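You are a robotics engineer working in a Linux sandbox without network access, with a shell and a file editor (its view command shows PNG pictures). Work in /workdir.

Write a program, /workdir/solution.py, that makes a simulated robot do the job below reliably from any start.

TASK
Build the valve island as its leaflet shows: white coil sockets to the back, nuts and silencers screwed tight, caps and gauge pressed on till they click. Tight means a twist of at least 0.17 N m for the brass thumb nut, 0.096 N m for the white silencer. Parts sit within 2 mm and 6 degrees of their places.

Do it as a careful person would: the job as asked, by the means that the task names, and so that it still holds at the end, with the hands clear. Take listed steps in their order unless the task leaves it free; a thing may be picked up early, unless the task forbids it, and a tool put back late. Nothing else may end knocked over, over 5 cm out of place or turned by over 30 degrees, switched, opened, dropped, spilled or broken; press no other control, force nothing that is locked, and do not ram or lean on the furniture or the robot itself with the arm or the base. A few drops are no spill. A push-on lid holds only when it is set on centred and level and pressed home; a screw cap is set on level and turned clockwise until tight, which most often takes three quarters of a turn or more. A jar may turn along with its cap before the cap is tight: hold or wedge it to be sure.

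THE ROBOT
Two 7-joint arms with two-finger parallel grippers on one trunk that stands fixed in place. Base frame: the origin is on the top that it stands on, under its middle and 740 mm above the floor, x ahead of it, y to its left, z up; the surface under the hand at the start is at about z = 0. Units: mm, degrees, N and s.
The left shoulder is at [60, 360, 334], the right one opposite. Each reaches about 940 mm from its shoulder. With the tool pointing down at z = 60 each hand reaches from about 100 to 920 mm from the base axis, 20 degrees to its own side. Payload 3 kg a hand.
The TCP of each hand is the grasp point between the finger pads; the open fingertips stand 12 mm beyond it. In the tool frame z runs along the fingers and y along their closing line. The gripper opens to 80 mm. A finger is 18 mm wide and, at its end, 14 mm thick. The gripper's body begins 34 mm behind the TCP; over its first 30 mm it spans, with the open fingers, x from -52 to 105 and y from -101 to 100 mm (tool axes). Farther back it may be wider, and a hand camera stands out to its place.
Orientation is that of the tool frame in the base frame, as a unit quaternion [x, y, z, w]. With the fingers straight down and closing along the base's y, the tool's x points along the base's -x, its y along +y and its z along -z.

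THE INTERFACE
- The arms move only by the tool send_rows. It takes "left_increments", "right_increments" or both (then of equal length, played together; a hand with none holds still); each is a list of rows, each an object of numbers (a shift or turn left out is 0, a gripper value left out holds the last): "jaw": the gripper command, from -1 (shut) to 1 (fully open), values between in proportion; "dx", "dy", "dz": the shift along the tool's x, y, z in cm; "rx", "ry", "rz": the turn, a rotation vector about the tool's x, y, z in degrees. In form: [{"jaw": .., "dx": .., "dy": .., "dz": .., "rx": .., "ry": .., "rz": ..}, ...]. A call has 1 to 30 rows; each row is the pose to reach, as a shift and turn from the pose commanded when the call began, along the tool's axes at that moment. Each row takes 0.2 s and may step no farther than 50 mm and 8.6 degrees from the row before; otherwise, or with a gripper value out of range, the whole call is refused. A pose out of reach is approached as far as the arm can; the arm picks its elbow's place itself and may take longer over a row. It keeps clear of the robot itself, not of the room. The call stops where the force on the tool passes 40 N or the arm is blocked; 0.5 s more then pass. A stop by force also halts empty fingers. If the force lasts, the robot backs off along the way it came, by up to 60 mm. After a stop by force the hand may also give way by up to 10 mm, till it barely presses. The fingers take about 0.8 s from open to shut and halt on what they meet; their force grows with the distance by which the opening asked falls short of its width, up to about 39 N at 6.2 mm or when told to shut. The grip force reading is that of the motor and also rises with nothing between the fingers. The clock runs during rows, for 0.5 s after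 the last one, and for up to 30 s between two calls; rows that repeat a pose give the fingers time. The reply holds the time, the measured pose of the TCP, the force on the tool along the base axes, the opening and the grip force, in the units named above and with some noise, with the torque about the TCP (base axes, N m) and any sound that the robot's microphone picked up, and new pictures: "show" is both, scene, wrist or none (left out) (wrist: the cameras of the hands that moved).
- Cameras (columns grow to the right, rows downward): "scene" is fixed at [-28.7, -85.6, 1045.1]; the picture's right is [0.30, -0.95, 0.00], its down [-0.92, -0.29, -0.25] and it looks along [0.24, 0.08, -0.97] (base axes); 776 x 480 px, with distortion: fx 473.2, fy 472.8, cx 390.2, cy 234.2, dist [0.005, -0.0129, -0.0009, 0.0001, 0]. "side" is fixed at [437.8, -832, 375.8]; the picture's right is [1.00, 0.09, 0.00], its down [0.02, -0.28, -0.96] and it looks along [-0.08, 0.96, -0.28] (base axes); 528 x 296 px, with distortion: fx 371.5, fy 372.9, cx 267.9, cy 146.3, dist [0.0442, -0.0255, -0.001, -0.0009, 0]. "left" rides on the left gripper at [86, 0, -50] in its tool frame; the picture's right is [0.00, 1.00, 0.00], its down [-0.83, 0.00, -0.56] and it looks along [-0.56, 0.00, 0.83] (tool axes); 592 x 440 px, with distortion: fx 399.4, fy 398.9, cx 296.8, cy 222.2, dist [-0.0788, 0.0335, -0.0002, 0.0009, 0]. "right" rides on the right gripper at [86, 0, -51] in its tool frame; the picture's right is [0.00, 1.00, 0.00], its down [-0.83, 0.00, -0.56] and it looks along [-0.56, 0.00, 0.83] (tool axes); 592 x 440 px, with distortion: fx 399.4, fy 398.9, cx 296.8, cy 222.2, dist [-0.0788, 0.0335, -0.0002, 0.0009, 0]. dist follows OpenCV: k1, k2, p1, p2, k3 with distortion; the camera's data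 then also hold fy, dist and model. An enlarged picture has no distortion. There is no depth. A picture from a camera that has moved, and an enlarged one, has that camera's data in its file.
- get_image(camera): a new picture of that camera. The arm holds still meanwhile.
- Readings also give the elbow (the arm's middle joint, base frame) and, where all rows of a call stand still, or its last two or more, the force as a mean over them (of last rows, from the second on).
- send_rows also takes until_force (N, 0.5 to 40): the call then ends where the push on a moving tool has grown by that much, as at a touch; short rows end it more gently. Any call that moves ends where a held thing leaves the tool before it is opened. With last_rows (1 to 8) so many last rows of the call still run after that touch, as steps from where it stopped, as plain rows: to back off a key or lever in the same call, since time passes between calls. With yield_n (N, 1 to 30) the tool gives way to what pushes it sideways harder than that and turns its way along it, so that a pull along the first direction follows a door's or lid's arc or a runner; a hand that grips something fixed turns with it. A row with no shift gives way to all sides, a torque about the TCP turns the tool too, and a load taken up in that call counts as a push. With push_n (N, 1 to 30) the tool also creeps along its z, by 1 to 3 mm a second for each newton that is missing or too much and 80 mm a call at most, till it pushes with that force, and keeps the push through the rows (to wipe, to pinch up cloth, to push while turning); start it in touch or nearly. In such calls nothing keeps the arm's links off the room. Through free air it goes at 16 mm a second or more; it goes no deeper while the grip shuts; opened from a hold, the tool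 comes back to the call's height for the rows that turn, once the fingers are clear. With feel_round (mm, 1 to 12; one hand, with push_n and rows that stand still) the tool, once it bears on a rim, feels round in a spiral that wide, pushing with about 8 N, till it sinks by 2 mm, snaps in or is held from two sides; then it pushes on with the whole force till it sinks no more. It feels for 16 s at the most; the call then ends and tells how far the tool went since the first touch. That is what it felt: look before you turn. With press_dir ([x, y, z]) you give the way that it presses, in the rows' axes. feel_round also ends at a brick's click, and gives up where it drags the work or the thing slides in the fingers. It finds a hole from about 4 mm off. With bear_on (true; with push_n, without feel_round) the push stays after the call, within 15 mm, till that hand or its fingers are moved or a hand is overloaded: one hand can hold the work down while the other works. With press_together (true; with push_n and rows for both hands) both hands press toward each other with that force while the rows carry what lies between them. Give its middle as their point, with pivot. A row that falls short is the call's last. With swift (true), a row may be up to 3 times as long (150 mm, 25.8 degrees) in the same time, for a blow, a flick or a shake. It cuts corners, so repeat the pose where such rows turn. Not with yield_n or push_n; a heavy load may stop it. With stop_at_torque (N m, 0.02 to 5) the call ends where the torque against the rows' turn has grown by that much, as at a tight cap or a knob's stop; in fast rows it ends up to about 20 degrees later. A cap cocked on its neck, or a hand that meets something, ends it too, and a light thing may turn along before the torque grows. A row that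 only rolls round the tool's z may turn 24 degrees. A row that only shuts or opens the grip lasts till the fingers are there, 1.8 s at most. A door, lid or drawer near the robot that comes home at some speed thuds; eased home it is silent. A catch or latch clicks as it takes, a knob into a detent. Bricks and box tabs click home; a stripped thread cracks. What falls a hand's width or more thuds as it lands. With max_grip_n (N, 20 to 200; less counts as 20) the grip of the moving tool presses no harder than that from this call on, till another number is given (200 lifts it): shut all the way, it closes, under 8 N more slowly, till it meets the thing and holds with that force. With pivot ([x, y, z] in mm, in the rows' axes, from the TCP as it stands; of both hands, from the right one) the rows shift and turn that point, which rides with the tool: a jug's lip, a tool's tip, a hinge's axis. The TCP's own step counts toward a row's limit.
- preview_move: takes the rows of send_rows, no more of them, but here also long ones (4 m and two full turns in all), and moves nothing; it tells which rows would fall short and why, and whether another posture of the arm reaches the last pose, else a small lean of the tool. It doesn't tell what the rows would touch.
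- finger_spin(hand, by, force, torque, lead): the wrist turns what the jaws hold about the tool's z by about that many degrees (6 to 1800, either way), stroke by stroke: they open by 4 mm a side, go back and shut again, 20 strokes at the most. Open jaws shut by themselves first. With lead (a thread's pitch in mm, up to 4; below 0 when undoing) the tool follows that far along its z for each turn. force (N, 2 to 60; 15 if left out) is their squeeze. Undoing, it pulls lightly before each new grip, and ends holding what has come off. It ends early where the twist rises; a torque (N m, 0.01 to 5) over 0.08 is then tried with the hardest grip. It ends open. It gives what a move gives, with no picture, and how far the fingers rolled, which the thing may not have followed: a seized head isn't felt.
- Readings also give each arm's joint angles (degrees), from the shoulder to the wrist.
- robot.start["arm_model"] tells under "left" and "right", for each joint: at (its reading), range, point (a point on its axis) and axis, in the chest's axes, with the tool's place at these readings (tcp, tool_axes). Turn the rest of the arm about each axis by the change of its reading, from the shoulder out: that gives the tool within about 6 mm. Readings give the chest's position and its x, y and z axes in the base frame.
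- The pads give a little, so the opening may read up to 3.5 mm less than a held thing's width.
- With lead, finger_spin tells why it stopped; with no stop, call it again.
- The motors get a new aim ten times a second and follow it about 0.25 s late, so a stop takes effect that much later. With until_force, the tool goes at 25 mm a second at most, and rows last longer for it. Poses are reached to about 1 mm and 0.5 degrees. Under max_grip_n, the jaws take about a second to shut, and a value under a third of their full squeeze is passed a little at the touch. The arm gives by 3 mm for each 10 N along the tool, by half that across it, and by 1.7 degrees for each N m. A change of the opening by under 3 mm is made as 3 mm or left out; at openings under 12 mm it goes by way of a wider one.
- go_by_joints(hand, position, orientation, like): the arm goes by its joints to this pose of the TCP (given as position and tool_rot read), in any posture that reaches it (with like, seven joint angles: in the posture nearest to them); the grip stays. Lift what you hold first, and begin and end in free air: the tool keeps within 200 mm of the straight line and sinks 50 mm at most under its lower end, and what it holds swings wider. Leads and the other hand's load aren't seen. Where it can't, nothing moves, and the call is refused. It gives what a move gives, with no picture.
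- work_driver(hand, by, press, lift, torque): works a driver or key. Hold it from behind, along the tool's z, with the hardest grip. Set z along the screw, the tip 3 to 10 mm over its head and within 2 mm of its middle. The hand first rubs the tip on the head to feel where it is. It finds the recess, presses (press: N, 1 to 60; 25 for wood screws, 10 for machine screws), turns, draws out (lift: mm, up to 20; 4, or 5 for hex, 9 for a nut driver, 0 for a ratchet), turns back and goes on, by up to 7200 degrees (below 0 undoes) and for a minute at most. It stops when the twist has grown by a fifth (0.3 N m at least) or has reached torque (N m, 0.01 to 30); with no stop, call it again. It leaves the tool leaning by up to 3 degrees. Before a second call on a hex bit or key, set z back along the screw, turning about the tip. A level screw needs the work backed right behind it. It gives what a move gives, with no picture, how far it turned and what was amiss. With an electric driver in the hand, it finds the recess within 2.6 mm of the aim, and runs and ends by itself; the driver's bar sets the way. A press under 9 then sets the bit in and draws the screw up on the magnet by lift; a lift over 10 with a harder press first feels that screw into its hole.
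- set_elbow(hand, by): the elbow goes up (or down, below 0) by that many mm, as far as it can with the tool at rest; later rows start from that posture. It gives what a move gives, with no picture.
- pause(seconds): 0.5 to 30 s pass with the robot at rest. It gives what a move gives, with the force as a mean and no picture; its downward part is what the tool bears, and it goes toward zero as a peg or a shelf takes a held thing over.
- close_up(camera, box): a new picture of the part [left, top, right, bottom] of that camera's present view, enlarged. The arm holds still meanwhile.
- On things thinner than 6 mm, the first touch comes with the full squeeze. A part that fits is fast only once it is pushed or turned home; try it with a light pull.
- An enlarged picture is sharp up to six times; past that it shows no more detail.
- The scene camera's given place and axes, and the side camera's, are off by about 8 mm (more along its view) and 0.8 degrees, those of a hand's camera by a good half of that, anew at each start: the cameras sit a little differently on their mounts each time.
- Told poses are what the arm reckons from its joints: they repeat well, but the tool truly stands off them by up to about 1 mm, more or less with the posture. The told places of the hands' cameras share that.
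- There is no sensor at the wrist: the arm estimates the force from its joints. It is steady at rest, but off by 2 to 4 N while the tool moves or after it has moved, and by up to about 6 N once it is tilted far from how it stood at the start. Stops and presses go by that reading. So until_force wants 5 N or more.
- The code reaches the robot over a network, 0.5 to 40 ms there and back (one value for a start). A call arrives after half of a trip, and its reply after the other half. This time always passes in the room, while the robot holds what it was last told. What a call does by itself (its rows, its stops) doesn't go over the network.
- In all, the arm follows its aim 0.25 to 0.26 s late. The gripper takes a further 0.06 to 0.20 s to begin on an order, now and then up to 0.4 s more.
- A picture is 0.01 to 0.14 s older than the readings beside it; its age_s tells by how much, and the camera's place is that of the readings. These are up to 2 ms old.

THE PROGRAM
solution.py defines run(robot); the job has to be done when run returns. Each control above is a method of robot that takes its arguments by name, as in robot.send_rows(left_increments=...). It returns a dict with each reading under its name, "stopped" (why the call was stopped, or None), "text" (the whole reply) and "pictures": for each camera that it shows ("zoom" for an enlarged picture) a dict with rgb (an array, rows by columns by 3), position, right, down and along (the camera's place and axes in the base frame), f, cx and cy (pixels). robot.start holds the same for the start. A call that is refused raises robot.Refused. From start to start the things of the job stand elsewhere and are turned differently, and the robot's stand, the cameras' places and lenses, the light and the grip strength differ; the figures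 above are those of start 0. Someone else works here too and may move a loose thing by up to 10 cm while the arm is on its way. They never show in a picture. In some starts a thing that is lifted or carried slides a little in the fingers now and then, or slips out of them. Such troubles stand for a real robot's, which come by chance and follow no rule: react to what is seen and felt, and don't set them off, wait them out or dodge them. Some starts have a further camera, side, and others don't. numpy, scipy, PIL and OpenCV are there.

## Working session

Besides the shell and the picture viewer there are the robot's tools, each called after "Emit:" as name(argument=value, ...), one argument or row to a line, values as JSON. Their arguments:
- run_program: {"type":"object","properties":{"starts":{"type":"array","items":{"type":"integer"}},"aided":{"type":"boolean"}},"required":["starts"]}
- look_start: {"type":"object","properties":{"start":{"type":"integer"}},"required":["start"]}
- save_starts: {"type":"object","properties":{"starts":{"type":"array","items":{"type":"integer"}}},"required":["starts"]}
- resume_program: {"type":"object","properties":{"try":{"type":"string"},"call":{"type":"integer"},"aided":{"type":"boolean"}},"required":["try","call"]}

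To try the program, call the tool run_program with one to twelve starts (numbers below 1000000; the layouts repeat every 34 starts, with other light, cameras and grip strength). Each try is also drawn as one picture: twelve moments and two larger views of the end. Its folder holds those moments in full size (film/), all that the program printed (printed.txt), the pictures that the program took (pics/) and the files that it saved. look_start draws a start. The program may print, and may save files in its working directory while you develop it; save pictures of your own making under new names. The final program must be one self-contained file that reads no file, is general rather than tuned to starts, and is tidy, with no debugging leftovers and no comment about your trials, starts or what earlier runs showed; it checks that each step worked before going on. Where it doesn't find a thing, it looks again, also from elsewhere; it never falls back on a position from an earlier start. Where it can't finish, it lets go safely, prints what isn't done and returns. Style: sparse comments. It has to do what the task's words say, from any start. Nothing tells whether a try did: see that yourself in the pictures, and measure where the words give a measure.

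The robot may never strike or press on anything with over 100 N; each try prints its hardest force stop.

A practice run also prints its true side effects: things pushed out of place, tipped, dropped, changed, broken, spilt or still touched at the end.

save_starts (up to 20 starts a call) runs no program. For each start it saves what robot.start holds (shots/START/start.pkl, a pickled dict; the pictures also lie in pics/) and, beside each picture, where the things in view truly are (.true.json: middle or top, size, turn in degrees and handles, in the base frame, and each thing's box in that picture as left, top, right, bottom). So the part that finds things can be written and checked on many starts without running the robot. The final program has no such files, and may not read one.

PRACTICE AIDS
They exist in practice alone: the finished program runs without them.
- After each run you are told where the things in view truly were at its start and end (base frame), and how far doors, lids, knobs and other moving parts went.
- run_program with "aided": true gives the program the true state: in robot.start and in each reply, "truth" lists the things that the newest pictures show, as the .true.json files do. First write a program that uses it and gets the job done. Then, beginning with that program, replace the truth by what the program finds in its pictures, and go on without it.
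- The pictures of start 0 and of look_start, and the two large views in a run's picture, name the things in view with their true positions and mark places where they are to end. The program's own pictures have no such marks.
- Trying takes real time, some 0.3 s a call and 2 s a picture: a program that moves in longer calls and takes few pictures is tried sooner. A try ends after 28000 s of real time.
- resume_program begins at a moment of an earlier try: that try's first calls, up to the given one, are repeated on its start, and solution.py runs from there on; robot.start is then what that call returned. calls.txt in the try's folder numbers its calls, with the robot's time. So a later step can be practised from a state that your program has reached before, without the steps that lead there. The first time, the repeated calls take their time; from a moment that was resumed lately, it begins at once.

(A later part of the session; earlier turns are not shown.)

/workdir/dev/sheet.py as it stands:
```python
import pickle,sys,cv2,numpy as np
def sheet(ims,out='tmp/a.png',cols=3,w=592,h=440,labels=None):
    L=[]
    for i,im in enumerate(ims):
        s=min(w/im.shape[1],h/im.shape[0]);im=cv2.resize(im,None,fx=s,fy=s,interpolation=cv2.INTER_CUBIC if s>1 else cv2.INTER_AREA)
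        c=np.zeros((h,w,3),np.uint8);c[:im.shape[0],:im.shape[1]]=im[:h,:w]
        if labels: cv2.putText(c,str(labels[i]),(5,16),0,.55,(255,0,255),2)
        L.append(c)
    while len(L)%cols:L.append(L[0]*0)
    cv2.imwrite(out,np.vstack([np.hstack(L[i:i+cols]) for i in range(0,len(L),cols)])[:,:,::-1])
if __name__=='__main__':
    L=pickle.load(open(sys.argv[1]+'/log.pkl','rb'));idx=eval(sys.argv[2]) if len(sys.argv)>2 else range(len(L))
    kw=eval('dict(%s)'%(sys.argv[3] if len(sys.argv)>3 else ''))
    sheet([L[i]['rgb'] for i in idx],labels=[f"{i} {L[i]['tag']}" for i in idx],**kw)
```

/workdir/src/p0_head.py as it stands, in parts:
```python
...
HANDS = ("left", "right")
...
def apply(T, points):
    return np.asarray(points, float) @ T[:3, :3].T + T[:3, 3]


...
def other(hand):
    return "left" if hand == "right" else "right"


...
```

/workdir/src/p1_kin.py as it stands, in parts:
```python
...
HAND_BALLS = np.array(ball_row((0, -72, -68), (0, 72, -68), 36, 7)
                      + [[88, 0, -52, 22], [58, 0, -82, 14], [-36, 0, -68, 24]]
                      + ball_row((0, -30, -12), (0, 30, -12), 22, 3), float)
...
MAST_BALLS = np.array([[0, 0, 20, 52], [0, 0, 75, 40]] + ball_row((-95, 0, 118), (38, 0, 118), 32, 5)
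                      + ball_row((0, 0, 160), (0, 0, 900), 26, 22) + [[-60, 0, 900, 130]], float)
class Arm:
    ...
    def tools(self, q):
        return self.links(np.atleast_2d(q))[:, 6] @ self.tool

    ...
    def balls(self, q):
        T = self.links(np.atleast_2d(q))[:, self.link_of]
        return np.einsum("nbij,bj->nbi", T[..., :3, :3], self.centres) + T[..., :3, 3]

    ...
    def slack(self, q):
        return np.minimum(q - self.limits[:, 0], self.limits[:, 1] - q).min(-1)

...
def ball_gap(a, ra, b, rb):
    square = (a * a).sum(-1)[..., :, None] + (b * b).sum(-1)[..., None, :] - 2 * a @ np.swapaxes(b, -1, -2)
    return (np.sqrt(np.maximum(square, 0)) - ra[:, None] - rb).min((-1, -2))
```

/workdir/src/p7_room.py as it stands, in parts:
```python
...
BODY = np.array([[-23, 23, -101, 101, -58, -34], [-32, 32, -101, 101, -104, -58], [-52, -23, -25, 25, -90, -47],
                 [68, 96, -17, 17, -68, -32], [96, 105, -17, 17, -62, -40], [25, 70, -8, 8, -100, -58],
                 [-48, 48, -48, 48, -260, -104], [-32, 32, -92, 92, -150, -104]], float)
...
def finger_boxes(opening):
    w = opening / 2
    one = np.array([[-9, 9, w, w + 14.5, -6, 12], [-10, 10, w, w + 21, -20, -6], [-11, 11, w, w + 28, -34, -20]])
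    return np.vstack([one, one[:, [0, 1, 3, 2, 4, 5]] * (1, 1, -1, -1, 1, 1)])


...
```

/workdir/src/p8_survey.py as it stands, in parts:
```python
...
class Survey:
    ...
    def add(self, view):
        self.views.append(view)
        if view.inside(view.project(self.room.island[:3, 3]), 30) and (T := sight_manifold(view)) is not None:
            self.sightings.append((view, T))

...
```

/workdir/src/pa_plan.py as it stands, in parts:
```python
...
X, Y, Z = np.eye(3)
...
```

```bash
cd /workdir/dev; cat > t27.py <<'E'
from lib import *
S=pickle.load(open('/workdir/tmp/nearbase.pkl','rb'))
def boxpts(B,n=6):
    return np.vstack([np.stack(np.meshgrid(*[np.linspace(b[2*i],b[2*i+1],max(2,int((b[2*i+1]-b[2*i])/12)+1)) for i in range(3)]),-1).reshape(-1,3) for b in B])
P=boxpts(BODY)
import matplotlib
E
python3 -c "import matplotlib" 2>&1 | tail -1; cat > t27.py <<'E'
from lib import *
S=pickle.load(open('/workdir/tmp/nearbase.pkl','rb'))
def boxpts(B):
    return np.vstack([np.stack(np.meshgrid(*[np.linspace(b[2*i],b[2*i+1],max(2,int((b[2*i+1]-b[2*i])/12)+1)) for i in range(3)]),-1).reshape(-1,3) for b in B])
P=boxpts(BODY[:7]);out=[]
for run,i,h,T,ok,q,sh,op in S:
    g=np.argmin([np.linalg.norm(T[:2,3]-s[:2]) for s in sh]);X=apply(T,P)-sh[g]*(1,1,0);r=np.hypot(X[:,0],X[:,1]);r[X[:,2]>420]=999;k=np.argmin(r)
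    out.append((r[k],ok,HANDS[g]==h,X[k],P[k],run,i,np.linalg.norm(T[:2,3]-sh[g][:2])))
for own in (0,1):
    print('own' if own else 'other');seen=set()
    L=sorted([o for o in out if o[2]==own],key=lambda o:o[0]);mx=max(o[0] for o in L if not o[1]);n=0
    for o in L:
        key=(o[5],o[1],tuple((o[3]/25).round()))
        if key in seen or (o[1] and n>17): continue
        n+=o[1];seen.add(key);print(round(o[0]),'ok ' if o[1] else 'BAD',o[3].round(),o[4].round(),o[5][9:],o[6],round(o[7]))
E
timeout 500 python3 t27.py | cut -c1-120
```

```text
ModuleNotFoundError: No module named 'matplotlib'
other
28 BAD [15. 23. 98.] [ -32.  101. -104.] 9 72 157
28 BAD [ 28.  -1. 285.] [ -48.  -48. -260.] 7 58 97
33 BAD [-17. -28. 122.] [-32. 101. -58.] 0 77 93
36 BAD [22. 29. 92.] [105. -17. -62.] 12 78 137
39 BAD [11. 38. 75.] [105. -17. -40.] 9 80 138
40 BAD [35. 19. 81.] [-52.  12. -47.] 0 92 83
41 BAD [ 28. -29. 103.] [  8. 101. -34.] 12 107 113
41 BAD [-14.  39. 119.] [  32.  101. -104.] 0 82 152
43 BAD [42. -7. 83.] [105. -17. -40.] 16 70 140
43 BAD [ 43.   8. 103.] [-23. 101. -34.] 9 76 119
44 BAD [-23. -38. 137.] [ -32.  101. -104.] 7 62 131
46 BAD [ 22.  41. 101.] [-32. 101. -58.] 16 64 139
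49 BAD [ 20. -45. 262.] [ -48.  -48. -260.] 12 101 173
51 BAD [-43. -28. 125.] [-32. 101. -58.] 0 91 96
54 BAD [ 45.  29. 121.] [ 96. -17. -68.] 0 105 103
56 BAD [-44. -34.  81.] [-32. 101. -58.] 7 70 144
56 BAD [  8. -55.  90.] [105.  17. -40.] 25 72 132
56 BAD [-26.  50. 130.] [ -32. -101. -104.] 25 89 150
57 BAD [ 20.  54. 133.] [  32.  101. -104.] 0 80 151
58 BAD [-10. -57.  68.] [105.  17. -62.] 0 97 173
59 BAD [ 58.   7. 106.] [105.  17. -40.] 7 83 139
59 ok  [ 54. -24. 415.] [-32. 101. -89.] 6 274 176
61 ok  [ 54. -29. 414.] [-32. 101. -89.] 20 107 176
66 BAD [-13. -65.  85.] [-52. -25. -47.] 0 85 109
66 BAD [ 62. -23. 128.] [ 32. 101. -58.] 9 61 97
66 BAD [  6. -66.  73.] [105.  17. -62.] 25 100 179
67 BAD [-52. -41.  86.] [-32. 101. -58.] 7 86 146
67 BAD [60. 30. 87.] [  23. -101.  -34.] 16 66 144
67 BAD [65. 18. 80.] [-32.  88. -58.] 16 94 132
67 BAD [  6. -67. 106.] [-32.  88. -58.] 16 89 114
69 BAD [-40. -56. 151.] [ -32.  101. -104.] 16 85 126
69 BAD [ 34. -60.  75.] [105. -17. -62.] 16 63 171
70 BAD [-18. -68. 125.] [ -19. -101. -104.] 0 83 177
72 BAD [-30. -65.  83.] [  32. -101.  -58.] 7 82 172
72 BAD [ -5. -72.  90.] [-32. 101. -89.] 0 87 180
73 BAD [ 61. -39.  84.] [105. -17. -62.] 16 75 175
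74 ok  [ 74.  -4. 302.] [ -32. -101.  -58.] 7 480 173
75 BAD [ 47. -59. 126.] [ -19.  101. -104.] 25 68 180
76 ok  [ 76.  -3. 193.] [ -32. -101.  -58.] 7 428 174
76 BAD [ 76.  -3. 174.] [ -32. -101.  -58.] 7 428 174
76 BAD [48. 60. 78.] [-52.  25. -47.] 7 67 118
77 BAD [ -1. -77.  43.] [  32. -101.  -58.] 25 80 160
77 BAD [-12.  76. 219.] [  48.   24. -260.] 9 54 244
77 BAD [-22. -74. 246.] [  48.  -36. -260.] 25 74 193
77 ok  [ 77.  -2. 213.] [ -32. -101.  -58.] 7 472 175
77 BAD [ 76.  16. 115.] [-32. 101. -58.] 9 56 139
78 BAD [  9.  77. 106.] [  32.  101. -104.] 12 80 201
78 BAD [ 17. -77.  52.] [105. -17. -62.] 7 96 188
80 BAD [ 53. -59.  80.] [-52.   0. -47.] 25 98 123
80 BAD [-13.  79. 121.] [ -32. -101.  -73.] 7 77 150
81 BAD [58. 56. 86.] [-52.  25. -47.] 25 101 119
81 BAD [ -1. -81.  86.] [ -32. -101.  -58.] 12 85 185
82 ok  [ 73. -36. 260.] [105. -17. -40.] 3 255 128
82 ok  [ 73. -36. 278.] [105. -17. -40.] 3 254 128
82 BAD [ 74. -36. 241.] [105. -17. -40.] 3 255 128
83 BAD [-18.  81.  74.] [-52.  12. -47.] 12 68 133
83 ok  [ 83.   4. 410.] [ -48.   48. -140.] 27 234 144
83 BAD [ 18. -81.  85.] [105.  17. -62.] 12 91 178
83 BAD [ 82. -11. 202.] [-23. -88. -34.] 7 217 123
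83 ok  [ 80. -23. 197.] [-52. -25. -90.] 0 205 139
83 BAD [ 80. -23. 178.] [-52. -25. -90.] 0 205 140
83 ok  [ 80. -23. 271.] [-52. -25. -90.] 0 203 139
83 ok  [ 83.  -2. 394.] [ 23. 101. -34.] 6 228 184
84 ok  [ 81. -22. 154.] [-52. -25. -47.] 0 257 140
84 ok  [ 58. -60. 242.] [-52. -25. -47.] 7 209 122
84 BAD [ 58. -61. 206.] [-52. -25. -47.] 7 211 122
84 ok  [ 58. -61. 225.] [-52. -25. -47.] 7 211 122
84 BAD [ 44. -71. 180.] [105.  17. -40.] 0 274 140
84 ok  [ 81. -22. 229.] [-52. -25. -47.] 0 256 140
84 ok  [ 43. -72. 198.] [105.  17. -40.] 0 274 139
84 ok  [ 45. -71. 254.] [105.  17. -40.] 0 212 140
84 BAD [ 43. -73.  77.] [   8. -101.  -34.] 12 93 176
85 BAD [28. 80. 86.] [  32. -101.  -58.] 7 65 188
85 ok  [ 14.  84. 155.] [ -32. -101. -104.] 9 66 150
86 BAD [-15.  85.  93.] [105. -17. -62.] 12 96 165
88 BAD [ 85.  24. 131.] [105. -17. -40.] 0 341 186
88 BAD [ 81.  36. 172.] [ -32. -101.  -58.] 0 236 140
88 BAD [ 37. -80. 160.] [ 32. 101. -58.] 12 169 189
89 BAD [-12. -88.  96.] [ -32. -101.  -58.] 25 70 187
89 BAD [ 46. -76. 209.] [-52.  25. -47.] 7 234 122
90 BAD [ 56.  70. 128.] [  32.  101. -104.] 12 88 196
91 BAD [ 53. -74. 150.] [-52.  25. -47.] 3 241 128
91 BAD [ 65. -64.  86.] [-52.  12. -47.] 7 64 128
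92 BAD [ 76. -52. 150.] [-52. -25. -47.] 3 238 128
92 BAD [ 8. 92. 65.] [ -23. -101.  -34.] 7 59 183
93 BAD [ 79. -49. 144.] [-52.  25. -47.] 0 222 140
94 BAD [  2. -94. 183.] [-23.  88. -34.] 3 261 129
96 BAD [17. 94. 99.] [ -19.  101. -104.] 0 76 221
97 BAD [ 10. -97. 260.] [105. -17. -40.] 12 276 175
98 BAD [ 35.  91. 152.] [-52.  25. -47.] 12 435 138
100 BAD [ 39. -92. 153.] [-52.  25. -47.] 7 214 123
102 BAD [ 19. 100. 237.] [ 96. -17. -32.] 12 432 140
102 BAD [ 23. -99. 124.] [ -32. -101. -104.] 12 75 213
106 BAD [100.  36. 103.] [  32.  101. -104.] 2 887 225
108 BAD [-32. 103. 266.] [  48.   48. -260.] 7 71 224
108 BAD [101.  38. 103.] [  32.  101. -104.] 2 1166 228
113 BAD [ -12. -112.   71.] [ 23. 101. -34.] 12 105 211
119 BAD [-76. -91. 230.] [ -48.   36. -260.] 12 87 258
133 BAD [ 18. 132. 264.] [  48.  -48. -260.] 7 69 256
141 BAD [ -30. -137.   95.] [  -6. -101. -104.] 12 103 263
145 BAD [ -16. -144.  267.] [  48.   48. -260.] 9 55 261
156 BAD [  26. -154.  291.] [-52. -12. -47.] 12 254 189
163 BAD [  20. -162.  144.] [ -32. -101.  -89.] 12 95 224
177 BAD [-22. 175.  90.] [105. -17. -40.] 7 93 270
184 BAD [  4. 184.  67.] [  23. -101.  -34.] 25 77 283
188 BAD [ 19. 187.  81.] [-52. -25. -47.] 16 92 233
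192 BAD [ -2. 192.  87.] [105. -17. -40.] 12 100 247
205 BAD [  6. 205.  86.] [ -23. -101.  -34.] 0 94 289
207 BAD [ 59. 199.  81.] [105.  17. -40.] 0 104 299
218 BAD [  61. -210.   82.] [-52. -25. -47.] 7 94 262
own
24 BAD [ 14. -20.  83.] [  -8. -101.  -34.] 7 95 114
28 BAD [ 23. -16.  89.] [ -32. -101.  -58.] 9 64 128
30 BAD [  7.  30. 105.] [-32. -76. -58.] 25 67 69
30 BAD [29. -9. 77.] [-52.  25. -47.] 12 98 77
32 BAD [ 30. -11. 114.] [  32. -101.  -89.] 9 90 138
38 BAD [ 22. -31. 124.] [  32. -101. -104.] 12 76 147
40 BAD [ 26. -31.  74.] [105. -17. -40.] 25 69 137
42 BAD [ 12.  40. 105.] [ -23. -101.  -34.] 9 65 87
46 BAD [ 45.  -5. 106.] [ -23. -101.  -34.] 9 68 99
46 BAD [ 46.   2. 116.] [ 32. 101. -58.] 12 69 124
47 BAD [  9.  46. 147.] [  48.  -48. -140.] 9 77 133
49 BAD [ 45. -19.  93.] [105.   0. -40.] 0 98 138
51 BAD [15. 49. 38.] [ 23. 101. -34.] 7 88 120
54 BAD [-12.  53. 121.] [ -32.  101. -104.] 25 86 167
54 BAD [ 32. -44.  85.] [105.  17. -62.] 0 106 161
57 BAD [ -5. -57.  85.] [105. -17. -62.] 9 88 164
58 ok  [ 18.  55. 420.] [ 82.  17. -32.] 6 288 116
60 BAD [59. -8. 67.] [105. -17. -40.] 7 63 145
61 BAD [ 49. -35. 109.] [ -32. -101.  -73.] 7 85 159
63 BAD [49. 40. 95.] [-32. 101. -58.] 25 66 160
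64 BAD [ 60. -21. 111.] [  23. -101.  -34.] 12 92 125
64 BAD [ 33. -55.  93.] [  32. -101. -104.] 16 82 193
67 BAD [21. 64. 94.] [-52. -25. -47.] 12 81 92
67 BAD [50. 45. 87.] [105. -17. -40.] 9 59 139
70 BAD [ 17. -68. 128.] [ -32. -101. -104.] 9 62 168
72 BAD [42. 58. 71.] [-32. 101. -58.] 25 88 178
73 BAD [ 35. -64.  99.] [105.  17. -62.] 25 93 156
75 BAD [ 16. -73.  98.] [105.  17. -62.] 0 96 144
76 BAD [-3. 76. 89.] [ -32. -101. -104.] 12 89 210
79 ok  [ 79.  -0. 155.] [ 23. 101. -34.] 0 484 182
79 BAD [ 79.  -0. 136.] [ 23. 101. -34.] 0 484 182
79 ok  [ 79.   2. 206.] [ -32. -101.  -58.] 0 425 182
79 ok  [ 79.  -2. 174.] [ 23. 101. -34.] 0 493 182
79 BAD [ 79.   2. 169.] [ -32. -101.  -58.] 0 426 183
80 BAD [-45.  66. 111.] [ -48.  -48. -104.] 12 71 148
81 ok  [ 41.  70. 392.] [  23. -101.  -34.] 6 114 176
81 BAD [-11. -80. 198.] [  23. -101.  -34.] 3 276 128
82 ok  [-12. -81. 216.] [  23. -101.  -34.] 3 274 128
83 ok  [ 66. -50. 352.] [  48.  -48. -260.] 12 457 226
83 ok  [ 82. -11. 393.] [  23. -101.  -34.] 25 30 184
83 ok  [ 58. -60. 273.] [ 96.  17. -32.] 7 313 121
83 ok  [ 67. -49. 374.] [  48.  -48. -260.] 12 459 226
84 ok  [ 82. -18. 392.] [  23. -101.  -34.] 6 53 184
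84 ok  [ 58. -60. 163.] [ 96.  17. -32.] 7 255 122
84 ok  [ 81. -24. 392.] [  23. -101.  -34.] 20 55 184
85 BAD [ 84. -11.  76.] [-52.  25. -47.] 9 79 139
85 ok  [ 60. -60. 143.] [ 96.  17. -32.] 7 242 122
85 ok  [ 60. -60. 217.] [ 96.  17. -32.] 7 242 123
85 ok  [ 60. -60. 254.] [ 96.  17. -32.] 7 242 123
85 BAD [-12. -84. 221.] [  48.   48. -260.] 12 74 266
86 BAD [-59. -62. 251.] [ -48.   48. -260.] 9 92 207
86 BAD [ 76. -41.  75.] [-52. -25. -47.] 0 74 141
87 BAD [ 11. -86.  60.] [ 23. 101. -34.] 16 90 189
88 BAD [84. 27. 94.] [  32. -101.  -58.] 9 69 167
88 BAD [35. 81. 83.] [-52. -25. -47.] 7 66 133
90 ok  [ 13. -89. 219.] [  23. -101.  -34.] 3 274 138
91 ok  [ 86.  29. 392.] [ 23. 101. -34.] 7 27 190
94 BAD [-24.  91. 251.] [ -48.  -48. -260.] 7 72 233
99 BAD [ 99.   7. 113.] [ -32. -101. -104.] 2 1108 227
102 BAD [101. -13. 193.] [ 23.  88. -34.] 7 272 122
102 BAD [  10. -102.   66.] [ 23. 101. -34.] 0 84 200
107 BAD [  -3. -107.  128.] [   6. -101. -104.] 12 102 209
107 BAD [-92.  56. 251.] [ 96.  17. -32.] 12 262 119
108 BAD [  14. -107.  263.] [ -48.   48. -260.] 7 91 232
110 BAD [110.   5. 344.] [ -48.   36. -260.] 0 400 185
116 BAD [ 97. -63. 213.] [-52. -25. -47.] 3 299 129
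124 BAD [121.  28. 187.] [-52.   0. -90.] 1 157 176
124 BAD [ 33. 120.  75.] [  23. -101.  -34.] 9 73 213
125 BAD [-19. 124. 255.] [ -48.   12. -260.] 16 65 239
125 BAD [  41. -119.  101.] [ -32. -101.  -58.] 25 65 193
126 BAD [ 46. 117. 113.] [  32. -101. -104.] 25 92 233
131 BAD [118. -57. 137.] [ 23. -63. -34.] 7 228 116
134 BAD [ 72. 113. 335.] [ -48.  -36. -260.] 2 288 230
137 BAD [119. -69. 219.] [-52. -25. -47.] 7 285 120
138 BAD [-21. 136. 275.] [ -48.   24. -260.] 0 75 223
147 BAD [  57. -136.   95.] [ 32. 101. -58.] 16 62 242
147 BAD [ 15. 147.  85.] [105. -17. -62.] 16 73 252
154 BAD [ -4. 154. 116.] [  32. -101. -104.] 12 97 270
156 BAD [-28. 153. 128.] [  32.  101. -104.] 0 109 261
160 BAD [  52. -152.   87.] [ -32. -101. -104.] 0 86 282
164 BAD [ 35. 160.  91.] [  32. -101.  -58.] 0 71 265
165 BAD [ 23. 163.  86.] [105.  17. -40.] 9 91 254
165 BAD [ -1. 165.  65.] [105. -17. -40.] 0 89 264
166 BAD [  39. -162.   94.] [105.  17. -40.] 16 60 256
168 BAD [  36. -164.  276.] [ -48.   48. -260.] 7 73 262
180 BAD [ 10. 179.  92.] [-52. -25. -47.] 9 63 206
180 BAD [  35. -177.   98.] [-32. 101. -58.] 25 79 276
188 BAD [  12. -188.  127.] [ -32. -101. -104.] 0 100 295
194 BAD [ -25. -193.   94.] [105.  17. -62.] 9 70 294
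203 BAD [ 47. 198.  81.] [ -23. -101.  -34.] 0 107 294
207 BAD [  3. 207. 103.] [105. -17. -40.] 25 76 280
218 BAD [ 84. 201.  47.] [-32. 101. -58.] 7 90 291
```

```bash
cd /workdir/dev; cat > t28.py <<'E'
from lib import *
rows=pickle.load(open('/workdir/tmp/moves.pkl','rb'));AR={}
def arms_of(run):
    if run not in AR: AR[run]=pickle.load(open(f'/workdir/tmp/arms_{run}.pkl','rb'))
    return AR[run]
def gaps(A,h,q,qo):
    arm=A[h];b=arm.balls(q);r=arm.radii;L=arm.link_of.copy();L[-len(HAND_BALLS):]=7;o=A[other(h)];ob=o.balls(qo)[0];OL=o.link_of
    G={'L0':(b[:,L==0],r[L==0]),'L1':(b[:,L==1],r[L==1]),'foot':(arm.foot[:,:3],arm.foot[:,3]),'mast':(MAST_BALLS[:,:3],MAST_BALLS[:,3]),'o0':(ob[OL==0],o.radii[OL==0]),'oA':(ob[(OL>0)&(OL<5)],o.radii[(OL>0)&(OL<5)]),'oH':(ob[OL>=5],o.radii[OL>=5]),'ofoot':(o.foot[:,:3],o.foot[:,3])}
    out={}
    for l in (2,3,4,5,6,7):
        for k,(c,rr) in G.items():
            if l<4 and k in('L0','L1','foot'): continue
            out[l,k]=float(ball_gap(b[:,L==l],r[L==l],c,rr).min())
    return out
top=lambda g,n=2:' '.join(f'{k[0]}{k[1]}:{v:.0f}' for k,v in sorted(g.items(),key=lambda x:x[1])[:n])
if __name__=='__main__':
  seen=set();print(sum(x['kind']=='go' for x in rows),sum(x['kind']=='go' and bool(x['msg']) for x in rows))
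  for x in rows:
    if x['kind']=='go' and x['msg'] and x['run'][:3]=='009':
        key=(x['run'],x['h'],tuple((x['like']/40).round()))
        if key in seen: continue
        seen.add(key);A=arms_of(x['run']);h=x['h'];T0=A[h].tools(x['q0'])[0];T=x['Ts'][0]
        print(x['run'][9:],x['i'],h[0],T0[:3,3].round().astype(int),T[:3,3].round().astype(int),x['q0'].round().astype(int),(x['like']-x['q0']).round().astype(int),'|',top(gaps(A,h,x['q0'],x['qo']),1),'|',top(gaps(A,h,x['like'],x['qo']),1),x['msg'][:12] if 'no way' not in x['msg'] else '')
E
timeout 500 python3 t28.py | sed -e 's/  */ /g' -e 's/\[ /[/g' | cut -c1-190 | head -48
```

```text
3582 129
0 197 r [262 202 172] [189 306 181] [82 20 -13 117 9 42 14] [-5 10 13 -17 4 4 -88] | 6o0:69 | 6o0:27 
0 202 r [190 306 182] [189 306 181] [37 41 47 100 -26 48 -51] [38 -9 -42 -3 22 4 -41] | 6o0:27 | 6o0:16 
0 211 r [583 -85 652] [189 306 181] [43 -8 -16 90 5 67 19] [30 47 18 -8 10 4 27] | 2mast:224 | 7o0:16 
0 233 r [581 -87 653] [189 306 181] [44 -8 -16 91 5 67 -116] [29 48 19 -9 10 5 -18] | 2mast:225 | 7o0:30 
0 310 r [484 139 192] [239 400 187] [57 28 -5 100 -17 55 -17] [1 31 40 -45 -14 18 -75] | 2mast:121 | 7o0:64 
0 313 r [237 398 189] [239 400 147] [45 78 78 54 -73 88 -82] [14 -16 -46 2 43 -18 -10] | 7o0:61 | 4o0:59 
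0 338 r [242 400 238] [241 400 147] [77 57 -7 44 15 82 71] [-1 4 4 7 -3 -10 -1] | 2mast:16 | 2mast:17 
0 466 r [340 316 140] [240 400 147] [59 46 12 78 -8 58 -14] [4 15 13 -24 -10 12 -84] | 2mast:87 | 2mast:54 
0 481 l [555 331 340] [240 387 143] [20 -20 -14 148 100 17 -38] [14 10 -4 18 52 -46 -12] | 4L1:200 | 7L0:11 
0 598 r [322 -303 165] [487 20 208] [28 -4 -2 152 160 -29 -92] [11 13 9 -19 -81 42 -33] | 6L0:102 | 4L1:170 
0 601 r [487 20 208] [293 159 165] [-20 40 74 116 121 -25 -189] [69 -19 -58 -1 -124 78 31] | 4L1:200 | 6o0:122 
0 623 r [323 -305 164] [489 -96 200] [-1 -4 1 153 -162 -28 -76] [23 8 -2 -13 56 27 31] | 6L0:106 | 4L1:216 
0 626 r [490 -97 199] [502 40 207] [75 12 -47 128 -161 -10 21] [-30 1 44 0 111 36 -36] | 2mast:164 | 2mast:171 
1 149 r [284 237 159] [231 400 153] [64 30 8 102 -14 54 -67] [2 28 13 -44 -4 13 -43] | 2mast:83 | 2mast:41 
12 143 r [242 69 144] [263 288 151] [75 9 -7 137 -5 44 -18] [-5 26 11 -41 -3 6 -85] | 3mast:102 | 2mast:57 
12 174 r [352 0 410] [108 177 153] [47 -20 5 130 -4 65 22] [26 35 6 0 0 -29 -18] | 3mast:190 | 5o0:16 
12 244 r [294 84 173] [-33 225 180] [23 29 59 128 -79 88 -72] [1 47 29 0 -31 -10 -20] | 5o0:38 | 4mast:18 
12 253 r [414 32 357] [-32 225 180] [27 -9 29 130 -39 55 8] [4 45 32 0 -34 -40 26] | 3mast:147 | 6o0:19 
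12 261 l [-28 459 150] [-34 224 181] [-76 34 -73 157 34 103 -28] [-47 46 -36 14 20 5 -4] | 7foot:25 | 7L0:4 
12 446 l [378 81 215] [242 210 164] [57 -10 -1 156 96 -6 -117] [16 -15 -29 11 61 -11 -59] | 4mast:178 | 5L0:28 
16 115 r [528 -105 457] [237 279 169] [35 -6 -6 107 -3 79 -59] [46 36 -1 -5 2 -31 -45] | 2mast:217 | 2mast:49 
17 215 r [294 113 144] [227 273 181] [60 15 2 129 11 40 53] [1 14 13 -26 -20 10 -139] | 2mast:130 | 6o0:56 
2 884 r [566 180 397] [260 462 146] [43 27 6 76 -7 65 -13] [27 34 4 -18 2 -22 -1] | 2mast:160 | 2mast:32 
2 901 l [259 468 146] [496 169 136] [35 -6 -28 167 130 -30 -38] [12 13 9 -21 -50 46 8] | 6L0:26 | 2mast:198 
2 904 l [497 170 138] [318 -36 113] [-40 36 70 128 130 -21 -98] [99 -15 -80 -4 -99 84 76] | 4L1:224 | 2mast:132 
2 1027 l [521 172 138] [362 -43 117] [-39 39 67 123 135 -22 -102] [89 -14 -73 -5 -102 89 84] | 4L1:228 | 2mast:152 
2 1046 l [258 469 146] [541 189 165] [37 -6 -31 167 129 -30 -37] [6 13 8 -26 -40 52 14] | 6L0:23 | 2mast:211 
2 1090 l [520 130 146] [363 -61 104] [-26 37 61 117 138 -27 -131] [74 -11 -55 -1 -140 87 93] | 4L1:233 | 2mast:142 
2 1163 r [564 187 389] [263 463 146] [40 28 13 74 -15 66 -10] [24 35 9 -19 -3 -22 2] | 2mast:164 | 2mast:53 
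2 1180 l [263 462 147] [494 159 140] [35 -5 -27 166 131 -30 -39] [-3 12 26 -17 -78 37 -4] | 6L0:28 | 4L1:193 
2 1183 l [496 160 141] [353 -27 105] [-19 26 49 122 148 -22 -150] [48 -7 -24 9 -173 66 103] | 4L1:225 | 2mast:179 
2 1202 l [264 462 147] [560 375 318] [32 -5 -25 166 131 -30 -39] [-13 -12 5 -18 -46 46 0] | 6L0:30 | 4L1:201 
2 1205 l [562 375 316] [525 332 523] [81 -44 -71 133 122 -20 -93] [-73 15 56 -3 -82 83 55] | 5L0:205 | 4L1:220 
2 1219 r [597 70 502] [265 466 145] [28 8 8 92 22 55 49] [44 50 5 -20 31 -53 63] | 2mast:201 | 2mast:20 
2 1232 l [264 466 146] [525 171 141] [40 -5 -33 166 130 -30 -38] [6 15 13 -24 -49 49 10] | 6L0:27 | 2mast:199 
2 1255 l [265 466 146] [557 169 192] [44 -5 -37 166 129 -30 -37] [5 11 9 -27 -40 55 14] | 6L0:25 | 2mast:209 
2 1258 l [558 169 193] [417 -64 248] [128 -45 -100 122 126 -21 -86] [-75 63 81 -10 -77 101 77] | 4L1:231 | 2mast:165 
2 1279 l [515 307 180] [496 55 162] [39 2 -16 153 74 -11 -43] [12 7 1 -9 -74 18 11] | 4L1:189 | 4L1:179 
2 1329 l [513 309 174] [265 462 145] [100 7 -96 162 -18 -11 35] [-62 -11 66 4 149 -19 -73] | 4L0:85 | 6L0:29 
27 235 r [196 406 270] [196 405 180] [67 53 27 50 -22 80 -86] [1 2 -6 8 3 -11 0] | 7o0:22 | 4o0:24 
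27 238 r [196 406 270] [196 405 180] [67 53 27 50 -22 80 -86] [6 1 -15 9 11 -12 -48] | 7o0:22 | 2mast:16 
27 252 r [376 225 409] [196 405 180] [51 17 11 87 4 73 64] [14 35 6 -21 4 -11 30] | 5oH:134 | 7o0:20 
27 259 l [243 362 171] [198 407 180] [56 31 -65 146 24 108 -35] [34 41 -31 17 17 1 -15] | 7L0:81 | 2mast:3 
27 283 r [457 -72 428] [89 196 180] [29 -14 6 121 0 71 -38] [36 27 14 9 7 -38 -24] | 3mast:206 | 6o0:14 
3 235 r [249 163 159] [152 270 181] [83 16 -13 127 14 36 5] [-20 9 30 -15 6 3 -91] | 3mast:82 | 7o0:24 
3 273 l [237 323 189] [150 269 180] [-22 33 60 148 -35 120 17] [-10 39 35 18 -15 6 17] | 7L0:81 | 7L0:1 
3 296 l [153 270 220] [152 270 180] [-82 90 106 168 -38 114 -115] [-1 0 -9 2 -9 -2 -1] | 7L0:20 | 4L0:17 
```

```bash
cd /workdir/dev; cat > t29.py <<'E'
from t28 import *
G=[x for x in rows if x['kind']=='go' and x['run'][:3] in('008','009')]
D=[]
for x in G:
    A=arms_of(x['run']);h=x['h'];q=np.linspace(x['q0'],x['like'],9);P=A[h].tools(q)[:,:3,3]
    g=gaps(A,h,q[1:],x['qo']);ge=gaps(A,h,q[-1],x['qo'])
    D.append(dict(x=x,ok=not x['msg'],sink=min(P[0,2],P[-1,2])-P[:,2].min(),g=g,ge=ge,dev=np.abs(x['q1']-x['like']).max(),slack=A[h].slack(x['like']),q6=x['like'][5],q2=x['like'][1]))
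pickle.dump(D,open('/workdir/tmp/go.pkl','wb'))
E
timeout 500 python3 t29.py; cat > t30.py <<'E'
from lib import *
D=pickle.load(open('/workdir/tmp/go.pkl','rb'))
ok=np.array([d['ok'] for d in D]);print('dev of accepted',np.percentile([d['dev'] for d in D if d['ok']],[50,90,99,100]))
def hist(name,v,edges,m=True):
    v=np.array(v);m=np.ones(len(v),bool)&m;print(name,' '.join(f'<{b}:{((v>=a)&(v<b)&~ok&m).sum()}/{((v>=a)&(v<b)&m).sum()}' for a,b in zip([-999]+edges,edges+[999])))
mn=lambda keys,links,w='g':np.array([min(v for k,v in d[w].items() if k[1] in keys and k[0] in links) for d in D])
E=[10,20,30,40,50,60,70,85,100]
a=mn(['o0','ofoot'],range(8));b=mn(['L0','L1','foot'],range(8));c=mn(['mast'],range(8));e=mn(['oA','oH'],range(8))
hist('other base',a,E);hist('own',b,E,a>70);hist('mast',c,E,(a>70)&(b>40));hist('other arm',e,E+[120,140],(a>70)&(b>40)&(c>20))
m=(a>70)&(b>40)&(c>20)
hist('sink',[d['sink'] for d in D],[5,15,30,50],m);hist('q6',[d['q6'] for d in D],[-20,0,10,20,30,45,70],m)
hist('q6 from',[d['x']['q0'][5] for d in D],[-20,0,10,20,30,45,70],m)
hist('q5 from',[abs(d['x']['q0'][4]) for d in D],[30,60,90,120,140],m)
m2=m&np.array([abs(d['x']['q0'][4])<70 for d in D])
for d,k in zip(D,m2):
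    if k and not d['ok']: x=d['x'];print(x['run'],x['i'],x['h'],x['q0'].round().astype(int),x['like'].round().astype(int),[(k,round(v)) for k,v in sorted(d['g'].items(),key=lambda x:x[1])[:2]],round(d['slack']))
E
timeout 100 python3 t30.py | sed -e 's/  */ /g' | cut -c1-200 | head -30
```

```text
dev of accepted [ 1.03 3.81 16.31 78.1 ]
other base <10:0/0 <20:27/37 <30:20/42 <40:1/17 <50:4/29 <60:5/42 <70:3/46 <85:1/94 <100:0/48 <999:59/2411
own <10:4/9 <20:23/26 <30:3/31 <40:0/10 <50:0/24 <60:3/32 <70:9/38 <85:0/74 <100:0/40 <999:18/2269
mast <10:0/3 <20:0/10 <30:0/14 <40:0/13 <50:0/31 <60:1/32 <70:0/56 <85:0/111 <100:0/167 <999:29/2040
other arm <10:0/0 <20:0/0 <30:0/0 <40:0/0 <50:0/3 <60:0/4 <70:0/4 <85:0/5 <100:0/1 <120:0/11 <140:1/19 <999:29/2417
sink <5:25/2364 <15:4/64 <30:1/28 <50:0/6 <999:0/2
q6 <-20:0/22 <0:3/29 <10:2/17 <20:9/34 <30:3/134 <45:1/467 <70:9/612 <999:3/1149
q6 from <-20:24/55 <0:3/27 <10:1/17 <20:0/19 <30:0/128 <45:1/471 <70:1/622 <999:0/1125
q5 from <30:3/1997 <60:0/317 <90:1/64 <120:0/20 <140:20/49 <999:6/17
009_start12 143 right [ 75 9 -7 137 -5 44 -18] [ 70 35 4 96 -9 49 -103] [((2, 'mast'), 57), ((5, 'o0'), 72)] 64
009_start2 1326 left [ 47 10 -12 144 -3 7 -30] [ 43 3 -22 155 65 -11 -35] [((4, 'L1'), 179), ((2, 'mast'), 188)] 19
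009_start9 2803 right [ -3 -21 -3 129 19 61 -122] [ 2 -55 -11 128 24 84 -140] [((4, 'L1'), 198), ((2, 'mast'), 213)] 44
```

```bash
cd /workdir/dev; cat > t31.py <<'E'
from lib import *
S=pickle.load(open('/workdir/tmp/nearbase.pkl','rb'))
def boxpts(B):
    return np.vstack([np.stack(np.meshgrid(*[np.linspace(b[2*i],b[2*i+1],max(2,int((b[2*i+1]-b[2*i])/12)+1)) for i in range(3)]),-1).reshape(-1,3) for b in B])
parts={'body':boxpts(BODY[:2]),'back':boxpts(BODY[2:3]),'cam':boxpts(BODY[3:6]),'wrist':boxpts(BODY[6:7])}
def bd(X,B): return np.linalg.norm(np.maximum(np.maximum(B[::2]-X,X-B[1::2]),0),axis=1).min()
B=np.array([-154,72,-95,95,0,140.]);out=[];seen=set()
for run,i,h,T,ok,q,sh,op in S:
    if run[:3]=='006' and not ok: continue
    g=np.argmin([np.linalg.norm(T[:2,3]-s[:2]) for s in sh]);o=sh[g]*(1,1,0)
    d={k:round(bd(apply(T,P)-o,B)) for k,P in parts.items()};d['fing']=round(bd(apply(T,boxpts(finger_boxes(op)))-o,B))
    key=(run,ok,tuple(np.array(list(d.values()))//8))
    if key not in seen: seen.add(key);out.append((min(d.values()),ok,'own' if HANDS[g]==h else 'oth',list(d.values()),run[9:],i))
print('body back cam wrist fing')
for o in sorted(out,key=lambda o:o[0]):
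    if (not o[1]) or o[0]<22: print(*o,end=' | ')
E
timeout 500 python3 t31.py | cut -c1-4200
```

```text
body back cam wrist fing
0 1 oth [0, 0, 59, 0, 20] 9 66 | 0 0 oth [0, 67, 62, 73, 26] 12 169 | 0 1 own [0, 0, 46, 43, 0] 12 260 | 0 0 own [0, 0, 51, 42, 0] 12 262 | 0 1 own [6, 0, 70, 48, 18] 12 263 | 0 0 oth [0, 9, 63, 58, 0] 12 435 | 0 1 oth [8, 26, 64, 76, 0] 12 435 | 0 1 oth [18, 0, 78, 49, 15] 12 438 | 0 1 oth [18, 0, 78, 21, 16] 12 438 | 0 1 oth [0, 83, 67, 45, 41] 17 197 | 0 1 oth [0, 83, 67, 32, 41] 17 197 | 0 0 oth [0, 2, 50, 57, 0] 3 241 | 0 1 oth [6, 18, 51, 74, 0] 3 241 | 0 0 oth [33, 50, 66, 104, 0] 3 255 | 0 0 oth [33, 54, 62, 103, 0] 3 261 | 0 0 oth [39, 56, 67, 108, 0] 7 211 | 0 0 oth [2, 6, 55, 60, 0] 7 214 | 0 1 oth [7, 19, 55, 76, 0] 7 214 | 0 0 oth [35, 55, 68, 107, 0] 7 234 | 0 1 own [27, 54, 50, 95, 0] 7 242 | 0 1 own [15, 54, 18, 72, 0] 7 242 | 0 1 own [15, 54, 0, 53, 0] 7 242 | 0 1 own [14, 53, 1, 60, 0] 7 255 | 1 0 oth [32, 53, 75, 102, 1] 12 432 | 2 1 oth [19, 2, 78, 3, 49] 9 78 | 2 0 oth [20, 2, 81, 52, 41] 0 205 | 2 0 own [47, 61, 79, 117, 2] 3 299 | 3 0 oth [5, 5, 58, 60, 3] 3 238 | 3 1 oth [8, 20, 59, 77, 3] 3 238 | 4 1 oth [4, 82, 69, 75, 41] 17 197 | 5 0 oth [5, 8, 79, 59, 27] 0 222 | 6 0 oth [6, 9, 80, 59, 27] 0 200 | 6 1 oth [47, 73, 69, 118, 6] 3 261 | 6 0 oth [51, 73, 73, 120, 6] 7 217 | 7 1 oth [7, 24, 83, 77, 28] 0 200 | 7 1 oth [7, 23, 82, 77, 27] 0 222 | 7 0 own [7, 85, 91, 91, 72] 0 426 | 7 0 own [7, 85, 91, 85, 64] 0 484 | 7 1 oth [44, 61, 91, 114, 7] 12 431 | 7 1 oth [48, 61, 84, 118, 7] 3 255 | 7 0 own [19, 46, 78, 96, 7] 3 276 | 7 0 own [41, 54, 78, 111, 7] 7 272 | 8 1 oth [51, 73, 80, 123, 8] 7 234 | 8 1 own [50, 63, 83, 119, 8] 7 242 | 9 1 oth [9, 69, 66, 89, 26] 12 169 | 9 0 oth [9, 66, 113, 97, 57] 7 413 | 10 1 oth [10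, 88, 68, 77, 45] 17 198 | 11 0 oth [11, 33, 95, 86, 36] 0 236 | 12 0 oth [12, 83, 20, 87, 36] 0 214 | 12 1 oth [56, 75, 82, 126, 12] 7 211 | 13 0 oth [88, 140, 13, 91, 98] 0 341 | 13 1 oth [53, 66, 88, 123, 13] 3 265 | 13 1 own [57, 79, 77, 126, 13] 7 259 | 14 1 oth [28, 14, 84, 71, 41] 0 205 | 14 1 own [39, 77, 46, 107, 14] 7 309 | 15 1 oth [58, 78, 91, 128, 15] 12 434 | 15 1 oth [48, 63, 93, 118, 15] 12 438 | 15 1 oth [20, 28, 79, 84, 15] 12 438 | 15 1 own [40, 77, 46, 107, 15] 7 243 | 16 1 oth [89, 140, 16, 102, 98] 0 341 | 16 1 own [16, 90, 91, 99, 64] 0 484 | 16 1 oth [16, 24, 72, 80, 21] 3 263 | 16 1 own [61, 78, 87, 131, 16] 3 299 | 17 1 oth [26, 39, 76, 95, 17] 3 265 | 17 1 oth [36, 17, 95, 55, 56] 9 184 | 17 1 oth [36, 17, 95, 24, 56] 9 184 | 20 1 oth [20, 62, 127, 49, 58] 25 84 | 20 1 own [20, 91, 92, 105, 72] 0 426 | 21 0 own [31, 78, 78, 116, 21] 7 228 | 21 0 own [27, 51, 95, 91, 21] 7 285 | 21 1 oth [21, 95, 64, 37, 54] 9 331 | 27 0 own [27, 103, 115, 78, 85] 2 1108 | 28 0 oth [28, 104, 112, 81, 85] 2 887 | 43 0 own [53, 43, 122, 73, 77] 1 157 | 45 0 own [65, 45, 123, 59, 91] 2 288 | 52 0 own [72, 52, 129, 71, 95] 0 400 | 57 0 oth [57, 115, 100, 144, 61] 12 245 | 112 0 oth [152, 160, 189, 216, 112] 12 254 | 
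```

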